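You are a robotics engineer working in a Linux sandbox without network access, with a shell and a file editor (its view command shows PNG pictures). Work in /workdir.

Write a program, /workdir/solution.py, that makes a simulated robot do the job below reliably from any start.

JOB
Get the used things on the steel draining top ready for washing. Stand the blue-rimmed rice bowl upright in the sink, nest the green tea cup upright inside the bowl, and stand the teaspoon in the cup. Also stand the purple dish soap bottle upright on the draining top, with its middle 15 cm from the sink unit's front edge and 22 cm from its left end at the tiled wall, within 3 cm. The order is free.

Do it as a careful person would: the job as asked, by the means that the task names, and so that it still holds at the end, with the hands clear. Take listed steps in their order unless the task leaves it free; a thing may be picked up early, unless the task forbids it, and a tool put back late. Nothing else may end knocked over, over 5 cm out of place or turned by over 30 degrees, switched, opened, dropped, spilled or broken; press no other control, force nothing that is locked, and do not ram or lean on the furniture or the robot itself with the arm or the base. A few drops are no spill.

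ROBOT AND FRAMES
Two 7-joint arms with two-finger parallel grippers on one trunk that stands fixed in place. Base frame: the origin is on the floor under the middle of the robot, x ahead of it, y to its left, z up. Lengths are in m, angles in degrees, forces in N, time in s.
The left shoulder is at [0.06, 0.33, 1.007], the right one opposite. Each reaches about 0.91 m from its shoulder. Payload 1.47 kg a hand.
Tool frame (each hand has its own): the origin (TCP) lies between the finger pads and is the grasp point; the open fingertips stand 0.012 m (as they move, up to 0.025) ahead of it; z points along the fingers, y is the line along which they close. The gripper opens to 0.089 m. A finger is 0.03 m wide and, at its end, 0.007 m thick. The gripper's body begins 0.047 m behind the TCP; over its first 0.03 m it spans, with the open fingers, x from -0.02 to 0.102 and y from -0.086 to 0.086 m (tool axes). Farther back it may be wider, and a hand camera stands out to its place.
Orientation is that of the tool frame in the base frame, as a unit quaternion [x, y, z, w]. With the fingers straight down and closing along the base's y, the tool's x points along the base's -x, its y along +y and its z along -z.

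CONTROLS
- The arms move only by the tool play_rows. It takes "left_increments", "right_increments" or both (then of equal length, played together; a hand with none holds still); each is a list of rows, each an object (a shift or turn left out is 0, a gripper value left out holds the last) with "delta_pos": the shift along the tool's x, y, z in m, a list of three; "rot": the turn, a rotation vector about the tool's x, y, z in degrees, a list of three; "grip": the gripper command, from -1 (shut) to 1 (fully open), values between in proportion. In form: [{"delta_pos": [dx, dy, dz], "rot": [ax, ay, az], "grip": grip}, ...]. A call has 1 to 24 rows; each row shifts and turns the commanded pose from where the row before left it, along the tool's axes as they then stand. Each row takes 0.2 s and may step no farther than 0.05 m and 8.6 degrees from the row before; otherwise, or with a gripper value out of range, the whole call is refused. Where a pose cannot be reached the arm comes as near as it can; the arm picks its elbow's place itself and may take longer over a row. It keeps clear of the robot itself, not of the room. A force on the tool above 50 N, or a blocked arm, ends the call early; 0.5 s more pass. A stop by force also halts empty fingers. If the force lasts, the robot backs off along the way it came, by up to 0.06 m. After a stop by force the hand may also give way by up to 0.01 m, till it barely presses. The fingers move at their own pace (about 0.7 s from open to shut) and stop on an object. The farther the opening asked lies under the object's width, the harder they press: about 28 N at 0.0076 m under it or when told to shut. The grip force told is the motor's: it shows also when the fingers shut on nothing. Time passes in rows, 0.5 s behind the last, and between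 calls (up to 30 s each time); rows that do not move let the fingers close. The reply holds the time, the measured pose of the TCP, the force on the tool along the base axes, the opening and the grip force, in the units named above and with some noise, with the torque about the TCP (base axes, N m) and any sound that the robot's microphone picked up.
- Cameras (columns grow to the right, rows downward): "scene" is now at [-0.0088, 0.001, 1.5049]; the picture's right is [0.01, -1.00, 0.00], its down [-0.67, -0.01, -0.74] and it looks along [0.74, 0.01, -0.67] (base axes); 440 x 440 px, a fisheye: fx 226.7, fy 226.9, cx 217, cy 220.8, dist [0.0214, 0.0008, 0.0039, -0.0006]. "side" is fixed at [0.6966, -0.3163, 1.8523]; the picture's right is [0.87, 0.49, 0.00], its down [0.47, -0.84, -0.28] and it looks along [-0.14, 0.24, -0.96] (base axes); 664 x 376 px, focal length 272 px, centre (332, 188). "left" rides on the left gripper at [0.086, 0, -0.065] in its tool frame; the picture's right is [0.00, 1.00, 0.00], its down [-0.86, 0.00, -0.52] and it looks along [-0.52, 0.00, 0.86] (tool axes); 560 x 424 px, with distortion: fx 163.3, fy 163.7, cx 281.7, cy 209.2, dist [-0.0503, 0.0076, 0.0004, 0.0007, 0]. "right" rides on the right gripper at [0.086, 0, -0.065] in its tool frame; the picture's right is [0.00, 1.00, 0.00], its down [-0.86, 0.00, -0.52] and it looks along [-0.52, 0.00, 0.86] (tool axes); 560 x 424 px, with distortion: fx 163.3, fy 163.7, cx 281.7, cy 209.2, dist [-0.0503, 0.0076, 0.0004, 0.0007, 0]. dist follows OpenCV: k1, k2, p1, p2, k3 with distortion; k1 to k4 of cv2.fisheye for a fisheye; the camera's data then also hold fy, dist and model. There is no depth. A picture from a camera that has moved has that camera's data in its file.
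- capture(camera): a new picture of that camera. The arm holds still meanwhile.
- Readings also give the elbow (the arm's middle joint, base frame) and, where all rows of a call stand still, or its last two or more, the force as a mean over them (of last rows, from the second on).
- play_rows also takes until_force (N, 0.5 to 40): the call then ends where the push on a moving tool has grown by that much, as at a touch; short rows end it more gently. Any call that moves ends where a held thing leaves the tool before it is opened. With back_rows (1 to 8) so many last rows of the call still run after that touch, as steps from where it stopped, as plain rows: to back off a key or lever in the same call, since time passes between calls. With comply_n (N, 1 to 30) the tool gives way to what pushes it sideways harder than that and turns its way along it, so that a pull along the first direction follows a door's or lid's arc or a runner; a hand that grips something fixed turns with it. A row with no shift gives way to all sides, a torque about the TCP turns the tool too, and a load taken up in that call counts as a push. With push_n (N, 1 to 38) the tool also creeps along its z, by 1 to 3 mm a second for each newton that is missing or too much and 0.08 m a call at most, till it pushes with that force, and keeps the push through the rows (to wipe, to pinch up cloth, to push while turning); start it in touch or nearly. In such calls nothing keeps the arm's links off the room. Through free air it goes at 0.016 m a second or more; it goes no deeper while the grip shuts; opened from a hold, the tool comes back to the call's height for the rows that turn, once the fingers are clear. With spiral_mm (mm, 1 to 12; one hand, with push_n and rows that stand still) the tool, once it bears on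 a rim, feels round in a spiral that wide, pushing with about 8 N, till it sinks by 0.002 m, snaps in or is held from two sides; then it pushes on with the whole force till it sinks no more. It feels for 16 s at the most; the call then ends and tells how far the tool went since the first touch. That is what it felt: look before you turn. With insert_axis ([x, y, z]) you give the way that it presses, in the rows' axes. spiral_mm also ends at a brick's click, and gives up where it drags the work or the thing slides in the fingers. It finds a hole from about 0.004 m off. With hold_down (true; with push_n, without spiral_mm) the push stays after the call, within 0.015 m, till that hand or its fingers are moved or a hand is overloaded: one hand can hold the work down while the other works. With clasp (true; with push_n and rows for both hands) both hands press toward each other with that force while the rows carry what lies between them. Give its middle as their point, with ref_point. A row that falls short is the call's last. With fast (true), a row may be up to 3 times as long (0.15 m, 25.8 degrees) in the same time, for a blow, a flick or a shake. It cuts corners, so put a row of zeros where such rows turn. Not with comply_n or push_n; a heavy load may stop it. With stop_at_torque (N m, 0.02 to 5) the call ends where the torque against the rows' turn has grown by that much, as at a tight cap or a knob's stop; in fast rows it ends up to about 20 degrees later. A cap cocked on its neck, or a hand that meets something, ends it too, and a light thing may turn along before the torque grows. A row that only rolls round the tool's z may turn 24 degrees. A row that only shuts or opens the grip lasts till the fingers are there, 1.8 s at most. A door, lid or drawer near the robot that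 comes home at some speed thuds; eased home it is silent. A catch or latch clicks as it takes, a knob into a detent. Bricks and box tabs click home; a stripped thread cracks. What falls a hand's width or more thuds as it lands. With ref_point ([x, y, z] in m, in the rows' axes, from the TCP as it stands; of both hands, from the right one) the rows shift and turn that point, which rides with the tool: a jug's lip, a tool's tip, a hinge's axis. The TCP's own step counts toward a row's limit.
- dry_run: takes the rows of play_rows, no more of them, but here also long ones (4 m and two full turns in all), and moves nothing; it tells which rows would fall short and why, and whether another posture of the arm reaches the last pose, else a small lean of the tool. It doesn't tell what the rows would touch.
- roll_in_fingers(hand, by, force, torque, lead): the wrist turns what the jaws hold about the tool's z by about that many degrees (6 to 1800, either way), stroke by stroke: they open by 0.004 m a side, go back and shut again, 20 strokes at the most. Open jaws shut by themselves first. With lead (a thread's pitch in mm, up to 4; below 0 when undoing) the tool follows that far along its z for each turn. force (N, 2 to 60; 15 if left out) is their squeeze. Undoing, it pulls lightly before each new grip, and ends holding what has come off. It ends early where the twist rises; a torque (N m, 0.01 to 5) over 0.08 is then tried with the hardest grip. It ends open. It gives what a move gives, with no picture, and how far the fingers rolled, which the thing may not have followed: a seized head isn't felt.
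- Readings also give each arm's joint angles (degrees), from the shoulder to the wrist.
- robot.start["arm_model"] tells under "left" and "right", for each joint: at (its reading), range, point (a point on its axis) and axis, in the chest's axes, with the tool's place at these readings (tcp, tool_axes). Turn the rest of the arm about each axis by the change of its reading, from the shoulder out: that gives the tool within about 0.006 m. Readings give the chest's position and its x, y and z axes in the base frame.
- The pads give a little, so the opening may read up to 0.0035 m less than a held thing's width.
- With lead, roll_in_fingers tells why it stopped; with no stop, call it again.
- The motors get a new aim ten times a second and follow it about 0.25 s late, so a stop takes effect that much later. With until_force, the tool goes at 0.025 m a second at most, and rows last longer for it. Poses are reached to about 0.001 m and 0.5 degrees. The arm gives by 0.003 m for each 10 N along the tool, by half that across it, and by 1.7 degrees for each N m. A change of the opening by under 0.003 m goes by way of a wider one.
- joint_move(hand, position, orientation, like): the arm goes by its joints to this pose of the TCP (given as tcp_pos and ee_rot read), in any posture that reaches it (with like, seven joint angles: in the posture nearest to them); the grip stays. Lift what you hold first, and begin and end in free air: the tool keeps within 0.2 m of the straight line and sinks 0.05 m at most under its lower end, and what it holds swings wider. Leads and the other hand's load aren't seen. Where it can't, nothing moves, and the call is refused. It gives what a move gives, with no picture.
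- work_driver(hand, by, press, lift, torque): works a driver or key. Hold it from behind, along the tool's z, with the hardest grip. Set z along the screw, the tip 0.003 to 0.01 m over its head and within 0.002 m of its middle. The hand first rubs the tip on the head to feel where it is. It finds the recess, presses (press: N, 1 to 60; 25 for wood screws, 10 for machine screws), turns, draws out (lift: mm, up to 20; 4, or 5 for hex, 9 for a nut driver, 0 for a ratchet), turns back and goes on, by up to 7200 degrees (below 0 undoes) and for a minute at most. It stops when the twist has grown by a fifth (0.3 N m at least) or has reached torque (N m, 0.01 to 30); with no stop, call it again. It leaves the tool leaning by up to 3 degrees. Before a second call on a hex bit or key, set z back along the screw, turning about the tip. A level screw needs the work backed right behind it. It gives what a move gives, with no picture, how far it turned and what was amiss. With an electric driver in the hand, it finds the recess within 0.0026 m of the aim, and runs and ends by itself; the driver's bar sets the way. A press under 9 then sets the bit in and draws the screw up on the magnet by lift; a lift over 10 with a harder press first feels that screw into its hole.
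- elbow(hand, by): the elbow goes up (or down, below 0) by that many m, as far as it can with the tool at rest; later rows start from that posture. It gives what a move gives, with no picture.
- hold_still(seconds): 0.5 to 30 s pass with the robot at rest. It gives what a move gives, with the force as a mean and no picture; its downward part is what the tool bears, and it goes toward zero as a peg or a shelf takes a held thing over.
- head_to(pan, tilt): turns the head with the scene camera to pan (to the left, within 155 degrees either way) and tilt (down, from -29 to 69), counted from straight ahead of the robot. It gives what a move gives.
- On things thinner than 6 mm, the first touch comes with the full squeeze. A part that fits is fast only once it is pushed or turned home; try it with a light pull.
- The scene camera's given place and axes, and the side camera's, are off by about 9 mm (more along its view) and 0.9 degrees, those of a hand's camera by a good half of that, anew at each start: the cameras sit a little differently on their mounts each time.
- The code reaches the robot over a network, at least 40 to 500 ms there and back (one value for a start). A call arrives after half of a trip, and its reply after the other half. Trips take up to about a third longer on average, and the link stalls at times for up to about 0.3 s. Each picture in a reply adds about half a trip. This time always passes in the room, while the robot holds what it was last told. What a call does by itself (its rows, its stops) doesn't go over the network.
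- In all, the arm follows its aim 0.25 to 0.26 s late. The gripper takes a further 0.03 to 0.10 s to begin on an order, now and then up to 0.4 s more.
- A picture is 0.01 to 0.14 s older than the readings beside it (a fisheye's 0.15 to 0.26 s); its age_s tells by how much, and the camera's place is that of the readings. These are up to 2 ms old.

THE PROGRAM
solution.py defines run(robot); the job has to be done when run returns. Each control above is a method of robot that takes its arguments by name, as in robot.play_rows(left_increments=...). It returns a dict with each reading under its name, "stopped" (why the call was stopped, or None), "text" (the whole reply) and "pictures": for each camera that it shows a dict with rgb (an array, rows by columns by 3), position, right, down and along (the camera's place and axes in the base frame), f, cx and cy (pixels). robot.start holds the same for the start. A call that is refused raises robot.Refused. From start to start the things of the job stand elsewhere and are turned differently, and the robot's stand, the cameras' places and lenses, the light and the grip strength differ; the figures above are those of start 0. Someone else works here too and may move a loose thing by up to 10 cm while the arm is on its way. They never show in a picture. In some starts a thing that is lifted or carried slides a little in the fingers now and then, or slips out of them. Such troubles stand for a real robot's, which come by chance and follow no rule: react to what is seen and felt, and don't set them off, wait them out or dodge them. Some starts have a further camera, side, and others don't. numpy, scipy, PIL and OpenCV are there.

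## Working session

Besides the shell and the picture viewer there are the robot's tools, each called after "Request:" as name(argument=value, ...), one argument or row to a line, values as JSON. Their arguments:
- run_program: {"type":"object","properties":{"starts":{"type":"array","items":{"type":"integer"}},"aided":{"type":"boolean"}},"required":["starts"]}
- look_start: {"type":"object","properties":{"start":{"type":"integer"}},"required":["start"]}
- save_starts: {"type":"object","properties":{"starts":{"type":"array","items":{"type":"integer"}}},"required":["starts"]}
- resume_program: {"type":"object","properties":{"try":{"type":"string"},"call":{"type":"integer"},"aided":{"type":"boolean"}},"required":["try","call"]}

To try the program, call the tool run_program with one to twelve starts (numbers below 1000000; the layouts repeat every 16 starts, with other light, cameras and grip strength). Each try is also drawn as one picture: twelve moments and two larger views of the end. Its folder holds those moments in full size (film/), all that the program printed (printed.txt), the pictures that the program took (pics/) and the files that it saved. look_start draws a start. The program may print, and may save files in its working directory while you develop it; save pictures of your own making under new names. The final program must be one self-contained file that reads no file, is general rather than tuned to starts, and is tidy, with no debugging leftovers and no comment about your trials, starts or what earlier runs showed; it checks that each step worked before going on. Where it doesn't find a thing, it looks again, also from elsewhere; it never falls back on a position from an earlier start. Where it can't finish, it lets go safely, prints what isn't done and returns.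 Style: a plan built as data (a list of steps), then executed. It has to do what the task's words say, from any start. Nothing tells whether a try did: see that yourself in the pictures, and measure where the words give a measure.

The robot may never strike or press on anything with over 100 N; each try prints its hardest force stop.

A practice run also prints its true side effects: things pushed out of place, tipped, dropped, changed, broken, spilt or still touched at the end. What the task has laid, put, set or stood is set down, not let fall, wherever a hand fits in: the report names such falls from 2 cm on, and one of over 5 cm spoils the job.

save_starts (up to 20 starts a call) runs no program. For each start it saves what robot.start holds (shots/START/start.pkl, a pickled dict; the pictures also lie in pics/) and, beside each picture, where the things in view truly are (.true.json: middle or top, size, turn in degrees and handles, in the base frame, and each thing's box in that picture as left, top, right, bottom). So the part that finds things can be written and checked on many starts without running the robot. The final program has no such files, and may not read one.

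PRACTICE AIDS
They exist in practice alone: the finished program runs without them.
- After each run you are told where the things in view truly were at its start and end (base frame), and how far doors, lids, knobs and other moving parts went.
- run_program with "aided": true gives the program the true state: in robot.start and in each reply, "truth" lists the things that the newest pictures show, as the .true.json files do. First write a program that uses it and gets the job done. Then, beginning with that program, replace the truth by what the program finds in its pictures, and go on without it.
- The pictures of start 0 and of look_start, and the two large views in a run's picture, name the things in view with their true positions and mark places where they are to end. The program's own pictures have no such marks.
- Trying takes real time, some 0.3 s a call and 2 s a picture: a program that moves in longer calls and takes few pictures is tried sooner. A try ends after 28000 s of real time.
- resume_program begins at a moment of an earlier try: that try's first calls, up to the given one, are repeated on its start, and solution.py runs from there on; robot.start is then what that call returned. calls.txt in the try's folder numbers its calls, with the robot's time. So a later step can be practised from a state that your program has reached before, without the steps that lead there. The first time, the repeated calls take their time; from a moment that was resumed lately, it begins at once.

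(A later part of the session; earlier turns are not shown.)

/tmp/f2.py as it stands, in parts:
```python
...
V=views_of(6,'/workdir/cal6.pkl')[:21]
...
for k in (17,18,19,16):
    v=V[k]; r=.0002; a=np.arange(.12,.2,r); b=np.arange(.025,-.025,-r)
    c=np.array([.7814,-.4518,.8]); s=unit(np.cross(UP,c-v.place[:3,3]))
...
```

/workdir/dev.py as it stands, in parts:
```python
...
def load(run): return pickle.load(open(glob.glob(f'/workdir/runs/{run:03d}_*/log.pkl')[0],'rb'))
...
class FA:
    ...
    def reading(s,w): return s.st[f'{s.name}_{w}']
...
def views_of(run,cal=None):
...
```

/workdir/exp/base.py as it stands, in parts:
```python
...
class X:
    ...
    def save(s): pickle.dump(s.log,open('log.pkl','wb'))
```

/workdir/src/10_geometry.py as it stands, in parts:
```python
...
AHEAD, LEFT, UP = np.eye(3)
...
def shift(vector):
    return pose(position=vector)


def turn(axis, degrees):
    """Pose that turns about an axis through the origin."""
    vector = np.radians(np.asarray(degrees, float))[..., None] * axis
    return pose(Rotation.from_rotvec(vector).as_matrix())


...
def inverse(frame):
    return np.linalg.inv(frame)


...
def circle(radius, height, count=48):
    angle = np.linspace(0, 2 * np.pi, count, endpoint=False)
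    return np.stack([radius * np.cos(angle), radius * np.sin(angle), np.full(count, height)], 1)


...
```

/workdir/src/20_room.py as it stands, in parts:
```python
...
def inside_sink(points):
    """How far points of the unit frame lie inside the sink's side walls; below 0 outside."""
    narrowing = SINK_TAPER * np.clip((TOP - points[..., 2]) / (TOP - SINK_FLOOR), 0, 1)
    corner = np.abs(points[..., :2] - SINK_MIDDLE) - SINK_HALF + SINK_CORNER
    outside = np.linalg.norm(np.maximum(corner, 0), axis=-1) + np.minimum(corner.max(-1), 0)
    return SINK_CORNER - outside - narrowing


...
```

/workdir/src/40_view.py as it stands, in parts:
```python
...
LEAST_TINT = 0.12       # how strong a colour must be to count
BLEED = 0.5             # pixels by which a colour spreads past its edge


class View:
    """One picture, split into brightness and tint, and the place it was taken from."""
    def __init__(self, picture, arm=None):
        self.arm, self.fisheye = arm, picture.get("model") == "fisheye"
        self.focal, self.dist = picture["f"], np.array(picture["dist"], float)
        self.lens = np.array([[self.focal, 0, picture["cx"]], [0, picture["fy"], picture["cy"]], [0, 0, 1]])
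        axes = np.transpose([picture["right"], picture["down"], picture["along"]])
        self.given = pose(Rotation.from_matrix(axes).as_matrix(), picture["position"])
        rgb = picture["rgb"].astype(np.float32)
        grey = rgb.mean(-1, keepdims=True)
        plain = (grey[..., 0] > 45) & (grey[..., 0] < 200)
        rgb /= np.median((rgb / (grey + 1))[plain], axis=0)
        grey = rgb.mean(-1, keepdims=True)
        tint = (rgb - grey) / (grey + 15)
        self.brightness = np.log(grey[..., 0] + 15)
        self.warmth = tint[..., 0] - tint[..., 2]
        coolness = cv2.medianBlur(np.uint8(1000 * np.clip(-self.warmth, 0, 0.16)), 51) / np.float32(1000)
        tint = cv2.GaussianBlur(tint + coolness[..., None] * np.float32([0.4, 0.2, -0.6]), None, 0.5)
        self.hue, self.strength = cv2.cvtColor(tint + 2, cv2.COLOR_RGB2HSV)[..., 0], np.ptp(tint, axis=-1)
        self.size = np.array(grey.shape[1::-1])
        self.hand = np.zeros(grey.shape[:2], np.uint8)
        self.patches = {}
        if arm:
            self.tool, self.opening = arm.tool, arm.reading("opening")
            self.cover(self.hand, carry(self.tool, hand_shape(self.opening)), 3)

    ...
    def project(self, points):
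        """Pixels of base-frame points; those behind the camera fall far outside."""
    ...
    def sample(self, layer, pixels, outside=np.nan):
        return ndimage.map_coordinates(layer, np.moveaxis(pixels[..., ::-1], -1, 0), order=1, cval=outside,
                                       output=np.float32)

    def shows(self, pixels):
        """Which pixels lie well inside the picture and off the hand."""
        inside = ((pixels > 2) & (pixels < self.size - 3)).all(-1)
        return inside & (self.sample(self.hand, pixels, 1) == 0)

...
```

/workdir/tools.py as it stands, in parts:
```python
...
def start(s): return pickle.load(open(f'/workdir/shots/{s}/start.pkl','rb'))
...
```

View /workdir/pics/s1.png

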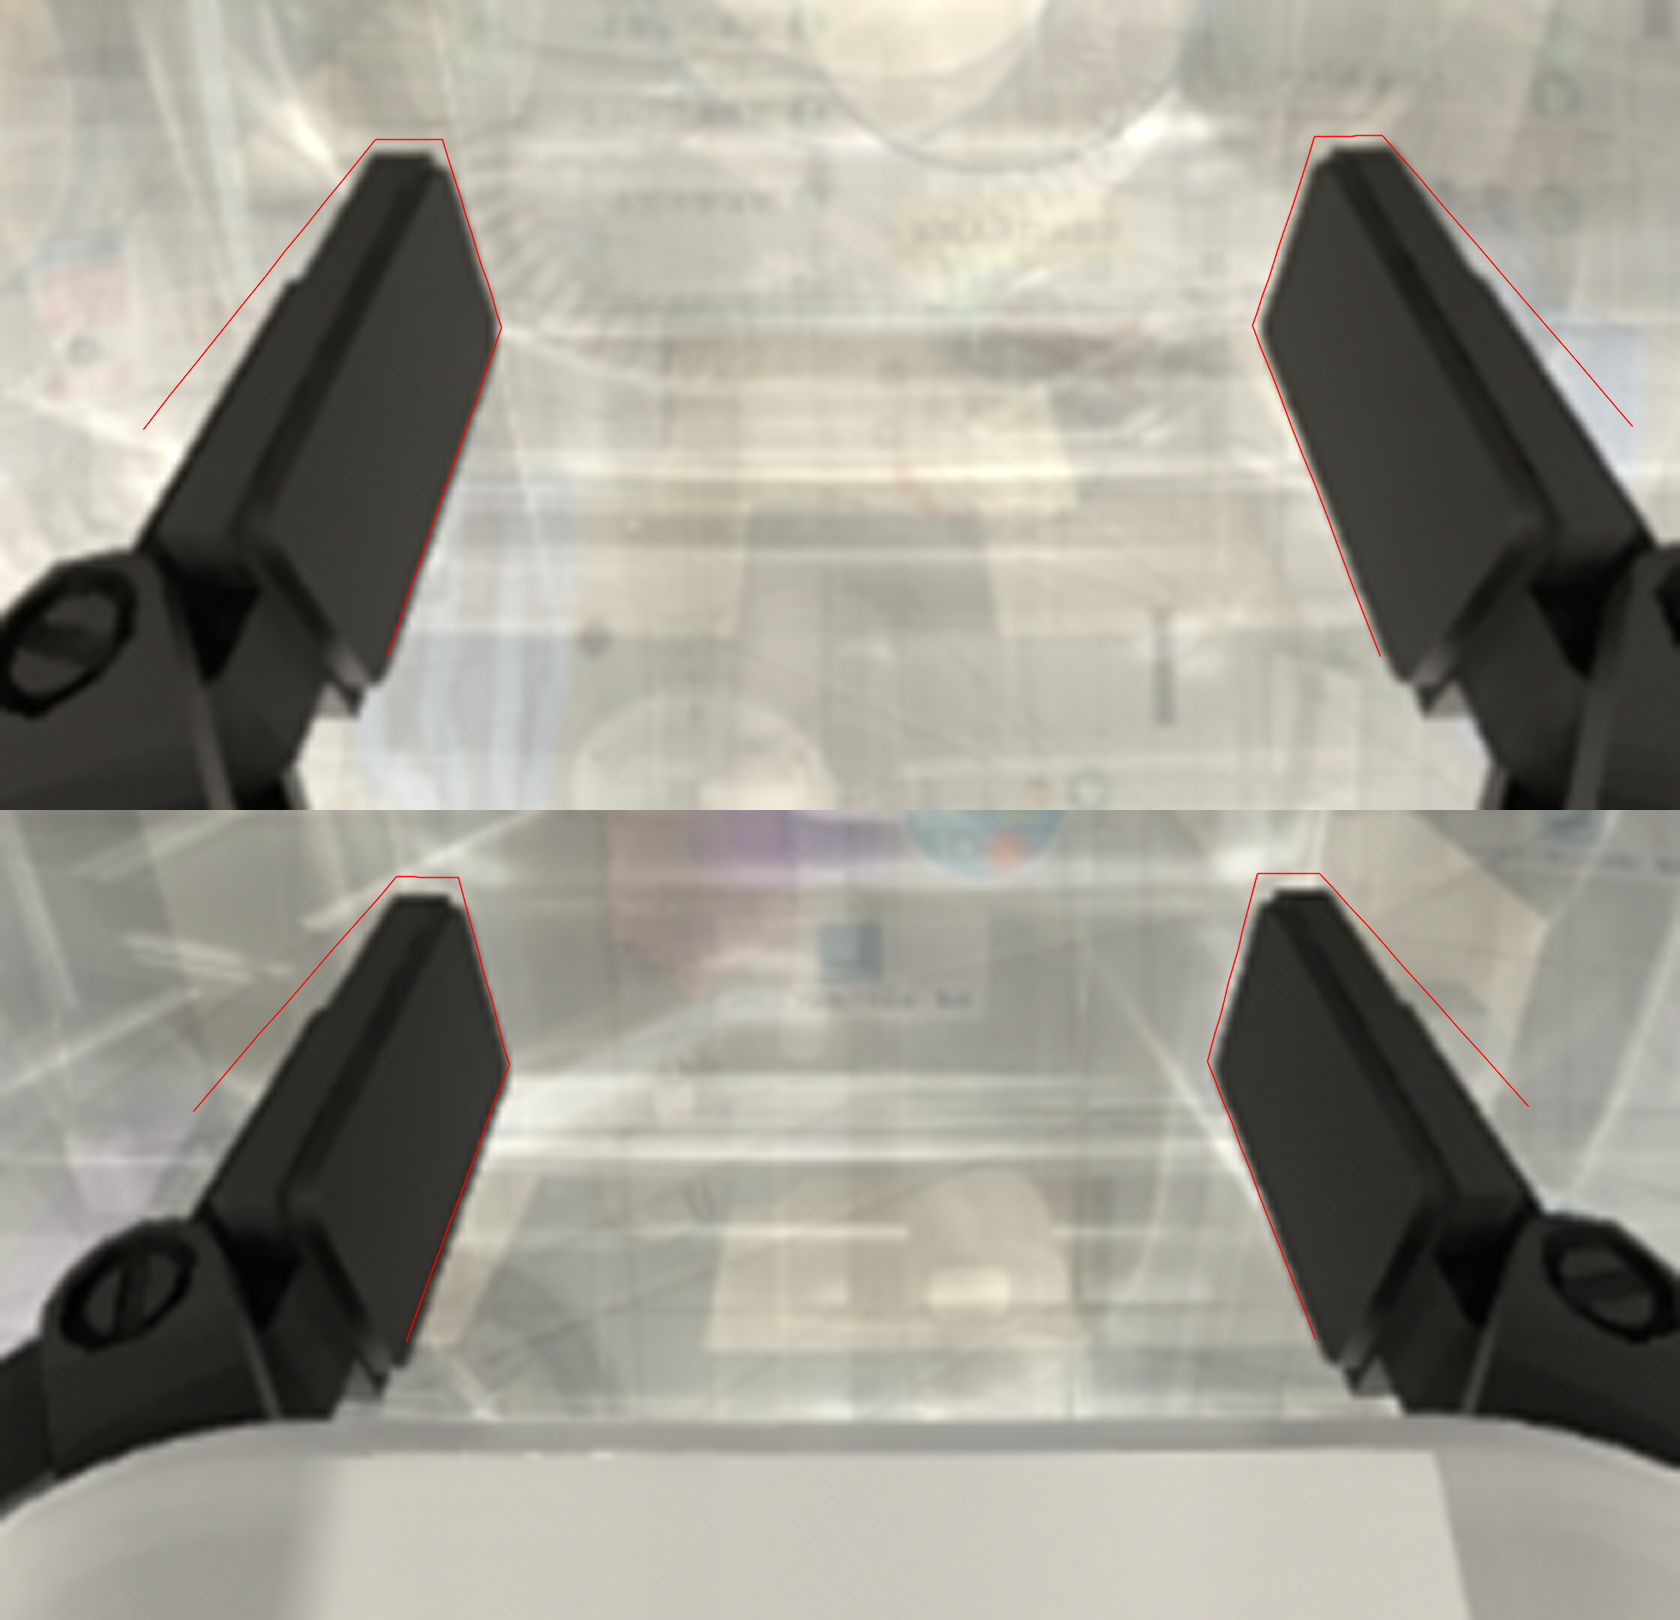

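```bash
cd /workdir && sed -i 's/a=np.arange(.12,.2,r)/a=.12+np.arange(400)*r/' /tmp/f2.py && cat >> /tmp/f2.py <<'E'
for v in V[::3]:
    m=inverse(v.tool)@v.given; print(m[:3,3],m[:3,2])
E
python /tmp/f2.py | tail -7; python - <<'E'
import cv2
im=cv2.imread('/workdir/pics/s1.png'); print(im.shape)
E
```

```text
[ 0.086   0.0003 -0.064 ] [-0.5166 -0.0005  0.8562]
[ 0.0866 -0.     -0.0638] [-0.5178 -0.0005  0.8555]
[ 0.0863  0.0004 -0.0637] [-0.518   0.0015  0.8554]
[ 0.0867 -0.0004 -0.0639] [-0.5167  0.0021  0.8562]
[ 0.0861  0.0004 -0.0659] [-0.5164  0.0003  0.8563]
[ 0.0869 -0.0003 -0.0653] [-0.5187  0.0004  0.855 ]
[ 0.0873 -0.0004 -0.0653] [-0.5185 -0.0016  0.8551]
(750, 1600, 3)
```

View /workdir/pics/s1.png

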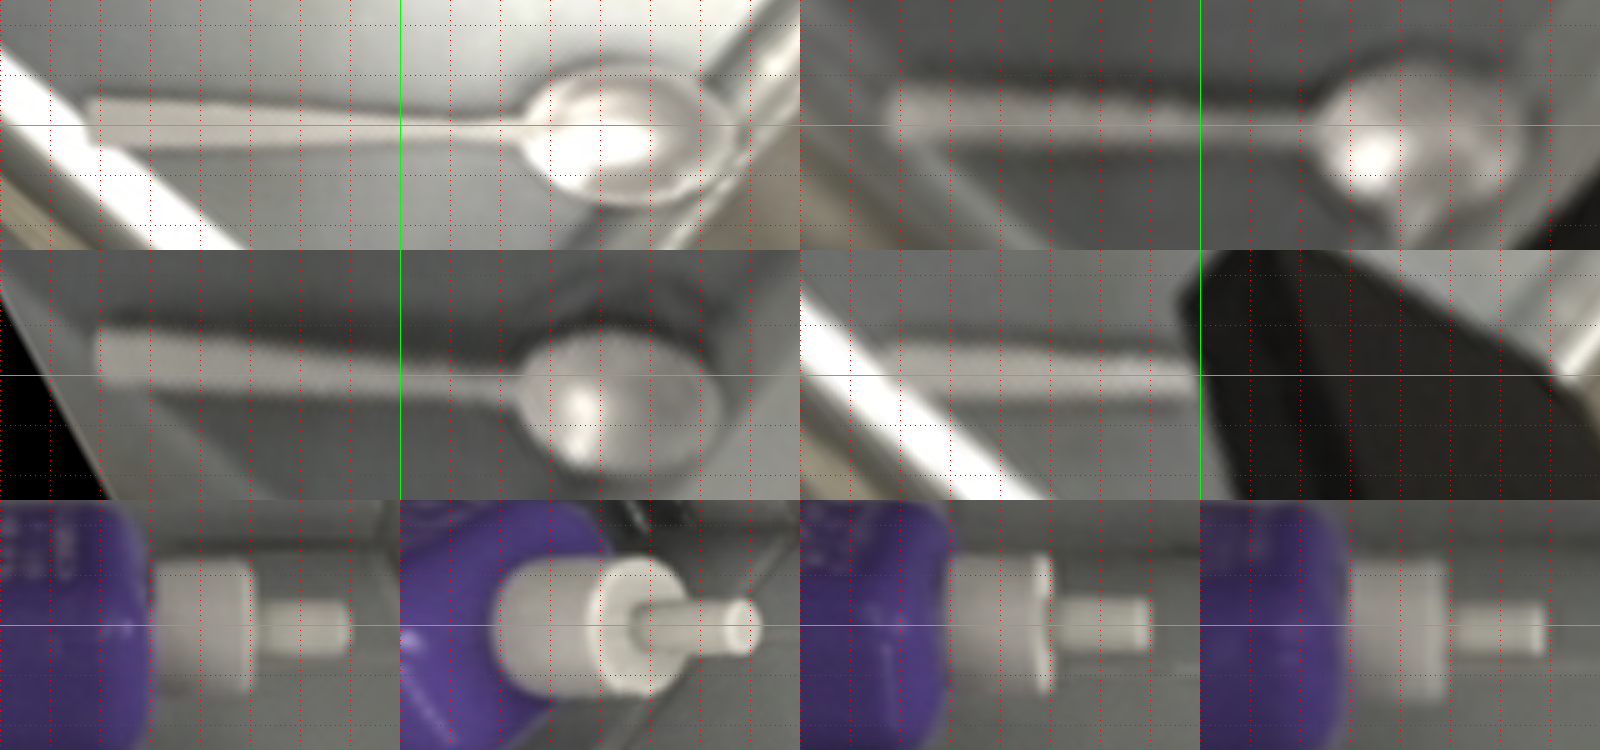

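```bash
cd /workdir && cat > /tmp/f3.py <<'E'
exec(open('/workdir/dev.py').read())
for s in (0,1,2,3,16,17):
    st=start(s)
    for n in ('left','right'):
        a=FA(n); a.st=st; v=View(st['pictures'][n],a); m=inverse(v.tool)@v.given
        print(s,n,m[:3,3],m[:3,2],m[:3,0],st[n+'_tcp_pos'])
L=load(6); st=dict(L[0][2]); k=0
print(L[13][2]['pictures']['left']['position'],L[13][2]['pictures']['left']['along'])
for n,kw,o in L[1:30]:
    if 'right_tcp_pos' in o and k<14: print(n,o['right_tcp_pos'],o['right_ee_rot'],o['right_joint angles']); k+=1
E
python /tmp/f3.py
```

```text
0 left [ 0.0861 -0.0005 -0.064 ] [-0.5161  0.0008  0.8565] [ 0.0014  1.     -0.0002] [0.3103, 0.2393, 1.1926]
0 right [ 0.0859  0.0001 -0.0658] [-0.5165  0.0006  0.8563] [0.0013 1.     0.0001] [0.3855, -0.0689, 1.0899]
1 left [ 0.087   0.0001 -0.0639] [-0.516   0.0017  0.8566] [ 0.0015  1.     -0.0011] [0.4043, 0.2788, 1.138]
1 right [ 0.0866 -0.0004 -0.0658] [-0.516   0.0017  0.8566] [ 0.0014  1.     -0.0012] [0.3185, -0.0373, 1.1741]
2 left [ 0.0861  0.0006 -0.0641] [-0.518  -0.0008  0.8554] [-0.0002  1.      0.0008] [0.3861, 0.2554, 1.091]
2 right [ 0.0856  0.0005 -0.0635] [-0.5177 -0.0004  0.8556] [-0.0001  1.      0.0004] [0.3802, -0.0944, 1.1671]
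3 left [ 0.0865 -0.0006 -0.0638] [-0.5162 -0.0003  0.8564] [-0.0006  1.     -0.0001] [0.3382, 0.3835, 1.0891]
3 right [ 0.0856 -0.0003 -0.0661] [-0.5162  0.      0.8565] [-0.0007  1.     -0.0005] [0.3914, -0.0064, 1.1543]
16 left [ 0.0861 -0.0005 -0.064 ] [-0.5164  0.      0.8564] [-0.0011  1.     -0.0007] [0.3164, 0.2308, 1.1476]
16 right [ 0.0861  0.     -0.0657] [-0.5164  0.0002  0.8563] [-0.0009  1.     -0.0008] [0.3793, -0.0975, 1.0959]
17 left [ 0.0861  0.0003 -0.0641] [-0.517   0.0015  0.856 ] [ 0.0003  1.     -0.0016] [0.4548, 0.3342, 1.1124]
17 right [ 0.0866  0.0004 -0.0657] [-0.5167  0.0003  0.8562] [-0.0006  1.     -0.0007] [0.319, -0.0293, 1.1703]
[0.5004 0.3228 1.1078] [-0.0011 -0.3618 -0.9323]
joint_move [0.418, -0.1609, 1.1692] [0.162, 0.986, -0.033, 0.021] [17.8, -12.7, 8.6, 96.8, -2.6, 95.9, -135.4]
joint_move [0.2796, -0.2998, 1.2806] [0.499, 0.866, 0.0, 0.003] [-19.1, -33.2, 11.9, 90.4, 7.6, 121.7, -125.2]
play_rows [0.2799, -0.3003, 1.2794] [0.499, 0.867, -0.002, -0.003] [-19.1, -32.6, 12.0, 90.1, 7.5, 122.2, -125.0]
joint_move [0.2803, -0.3005, 1.2793] [0.499, 0.867, -0.002, -0.003] [-19.1, -32.6, 12.0, 90.1, 7.5, 122.1, -125.0]
joint_move [0.2803, -0.3004, 1.2793] [0.499, 0.867, -0.002, -0.003] [-19.1, -32.6, 12.0, 90.1, 7.5, 122.1, -125.1]
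joint_move [0.2803, -0.3005, 1.2793] [0.499, 0.867, -0.002, -0.003] [-19.1, -32.6, 12.0, 90.1, 7.5, 122.1, -125.0]
joint_move [0.2803, -0.3006, 1.2793] [0.499, 0.867, -0.002, -0.003] [-19.0, -32.6, 12.0, 90.1, 7.5, 122.1, -125.0]
joint_move [0.2804, -0.3005, 1.2793] [0.499, 0.867, -0.002, -0.003] [-19.0, -32.6, 12.0, 90.1, 7.5, 122.1, -125.0]
joint_move [0.2803, -0.3005, 1.2793] [0.499, 0.867, -0.002, -0.003] [-19.0, -32.6, 12.0, 90.1, 7.5, 122.1, -125.0]
joint_move [0.2803, -0.3005, 1.2793] [0.499, 0.867, -0.002, -0.003] [-19.0, -32.6, 12.0, 90.1, 7.5, 122.1, -125.0]
play_rows [0.2803, -0.3005, 1.2793] [0.499, 0.867, -0.002, -0.003] [-19.0, -32.6, 12.0, 90.1, 7.5, 122.1, -125.0]
hold_still [0.2803, -0.3005, 1.2793] [0.499, 0.867, -0.002, -0.003] [-19.0, -32.6, 12.0, 90.1, 7.5, 122.1, -125.0]
joint_move [0.2803, -0.3002, 1.2795] [0.499, 0.867, -0.002, -0.003] [-19.0, -32.6, 12.0, 90.1, 7.5, 122.1, -125.0]
joint_move [0.2801, -0.3004, 1.2795] [0.499, 0.867, -0.002, -0.003] [-19.0, -32.6, 12.0, 90.1, 7.5, 122.1, -125.0]
```

```bash
cd /workdir && python - <<'E'
s=open('src/40_view.py').read()
s=s.replace('''            self.tool, self.opening = arm.tool, arm.reading("opening")
''','''            self.tool, self.opening = self.given @ inverse(CAMERA_MOUNT), arm.reading("opening")
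''')
s=s.replace('''BLEED = 0.5             # pixels by which a colour spreads past its edge
''','''CAMERA_MOUNT = shift([0.086, 0, -0.065]) @ turn(LEFT, -31.1) @ turn(UP, 90)
''')
open('src/40_view.py','w').write(s)
E
python /tmp/f2.py | head -6
cat > /tmp/u1.py <<'E'
exec(open('/workdir/dev.py').read())
V=views_of(6,'/workdir/cal6.pkl')[:21]
r=.001
xs=np.arange(.58,-.05,-r); ys=np.arange(.55,-.55,-r)
P=np.stack(np.broadcast_arrays(xs[:,None]+.345,ys[None],.8),-1)
W=[];B=[]
for k in (0,1,2,6,7,8,12,13,14,15):
    v=V[k]; p=v.project(P); ok=v.shows(p)
    W.append(np.where(ok,v.sample(v.warmth,p),np.nan)); B.append(np.where(ok,v.sample(v.brightness,p),np.nan))
import warnings; warnings.simplefilter('ignore')
w=np.nan_to_num(np.nanmedian(W,0)); b=np.nan_to_num(np.nanmedian(B,0))
out=[]
for im in (np.clip(128+w*800,0,255),np.clip((b-3.3)*120,0,255)):
    im=np.uint8(np.dstack([im]*3)); im[30::50,::5]=(255,0,0); im[::5,0::50]=(255,0,0)
    d=inside_sink(P-[.345,0,0]); im[(np.abs(d)<.0005)&((np.indices(d.shape).sum(0)//6)%2==0)]=(0,255,0)
    out.append(im)
save('s1',np.vstack(out))
for k in (6,15,7,13):
    v=V[k]; rr=np.arange(.04,.1,.002); prof=[np.nanmedian(v.sample(v.brightness,v.project(circle(x,.64)+[.638,-.148,0]))) for x in rr]
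    print(k,np.round(prof,1).tolist())
E
python /tmp/u1.py
```

```text
[ 0.015  0.007 -0.036] [ 0.015  0.007 -0.019] [0 1 0] [[0.9, 0.6], [1.0, 0.8], [-0.0, -0.1], [0.1, 0.2]] [0.5  0.37]
[ 0.015  0.006 -0.014] [ 0.015  0.006 -0.003] [0 1 0] [[1.0, 1.0], [0.8, 1.0], [0.2, 0.4], [0.3, 0.4]] [0.57 0.7 ]
[0.014  0.0055 0.    ] [0.014 0.002 0.   ] [0 0 1] [[-1.6, -1.9], [-1.5, -1.8], [-0.8, -0.8], [-1.0, -1.0]] [-1.23 -1.38]
[ 0.011  0.    -0.001] [-0.013  0.    -0.001] [ 0 -1  0] [[-0.7, -0.5], [-0.5, -0.7], [0.4, 0.5], [0.4, 0.5]] [-0.1  -0.05]
[-0.015  0.    -0.004] [-0.015  0.    -0.034] [ 0 -1  0] [[-0.0, -0.0], [-0.1, 0.1], [0.4, 0.5], [0.2, 0.6]] [0.12 0.3 ]
[ 0.086  0.    -0.065] [-0.5165 -0.      0.8563]
6 [3.5999999046325684, 3.5999999046325684, 3.700000047683716, 3.799999952316284, 3.5999999046325684, 3.4000000953674316, 3.299999952316284, 3.299999952316284, 3.4000000953674316, 3.299999952316284, 3.299999952316284, 3.5, 3.700000047683716, 3.9000000953674316, 3.9000000953674316, 3.9000000953674316, 3.9000000953674316, 3.9000000953674316, 4.0, 4.0, 3.9000000953674316, 4.0, 4.199999809265137, 4.5, 4.599999904632568, 4.699999809265137, 4.699999809265137, 4.699999809265137, 4.699999809265137, 4.699999809265137]
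15 [3.700000047683716, 3.4000000953674316, 3.4000000953674316, 3.4000000953674316, 3.4000000953674316, 3.5, 3.5, 3.5999999046325684, 3.5, 3.299999952316284, 3.299999952316284, 3.299999952316284, 3.4000000953674316, 3.5999999046325684, 3.700000047683716, 4.0, 4.0, 3.9000000953674316, 3.9000000953674316, 4.0, 3.9000000953674316, 4.0, 4.199999809265137, 4.400000095367432, 4.599999904632568, 4.699999809265137, 4.800000190734863, 4.800000190734863, 4.800000190734863, 4.800000190734863]
7 [3.5, 3.4000000953674316, 3.200000047683716, 3.200000047683716, 3.0999999046325684, 3.0, 3.0, 3.0, 3.0, 3.0999999046325684, 3.299999952316284, 3.5, 3.5999999046325684, 3.700000047683716, 3.700000047683716, 3.799999952316284, 3.700000047683716, 3.799999952316284, 3.799999952316284, 3.799999952316284, 3.799999952316284, 3.799999952316284, 4.0, 4.300000190734863, 4.400000095367432, 4.5, 4.5, 4.5, 4.5, 4.5]
13 [3.299999952316284, 3.4000000953674316, 3.4000000953674316, 3.5, 3.5, 3.299999952316284, 3.299999952316284, 3.299999952316284, 3.200000047683716, 3.200000047683716, 3.4000000953674316, 3.5, 3.700000047683716, 3.700000047683716, 3.700000047683716, 3.700000047683716, 3.799999952316284, 3.799999952316284, 3.9000000953674316, 3.9000000953674316, 4.0, 4.0, 4.099999904632568, 4.300000190734863, 4.400000095367432, 4.400000095367432, 4.5, 4.599999904632568, 4.599999904632568, 4.599999904632568]
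```

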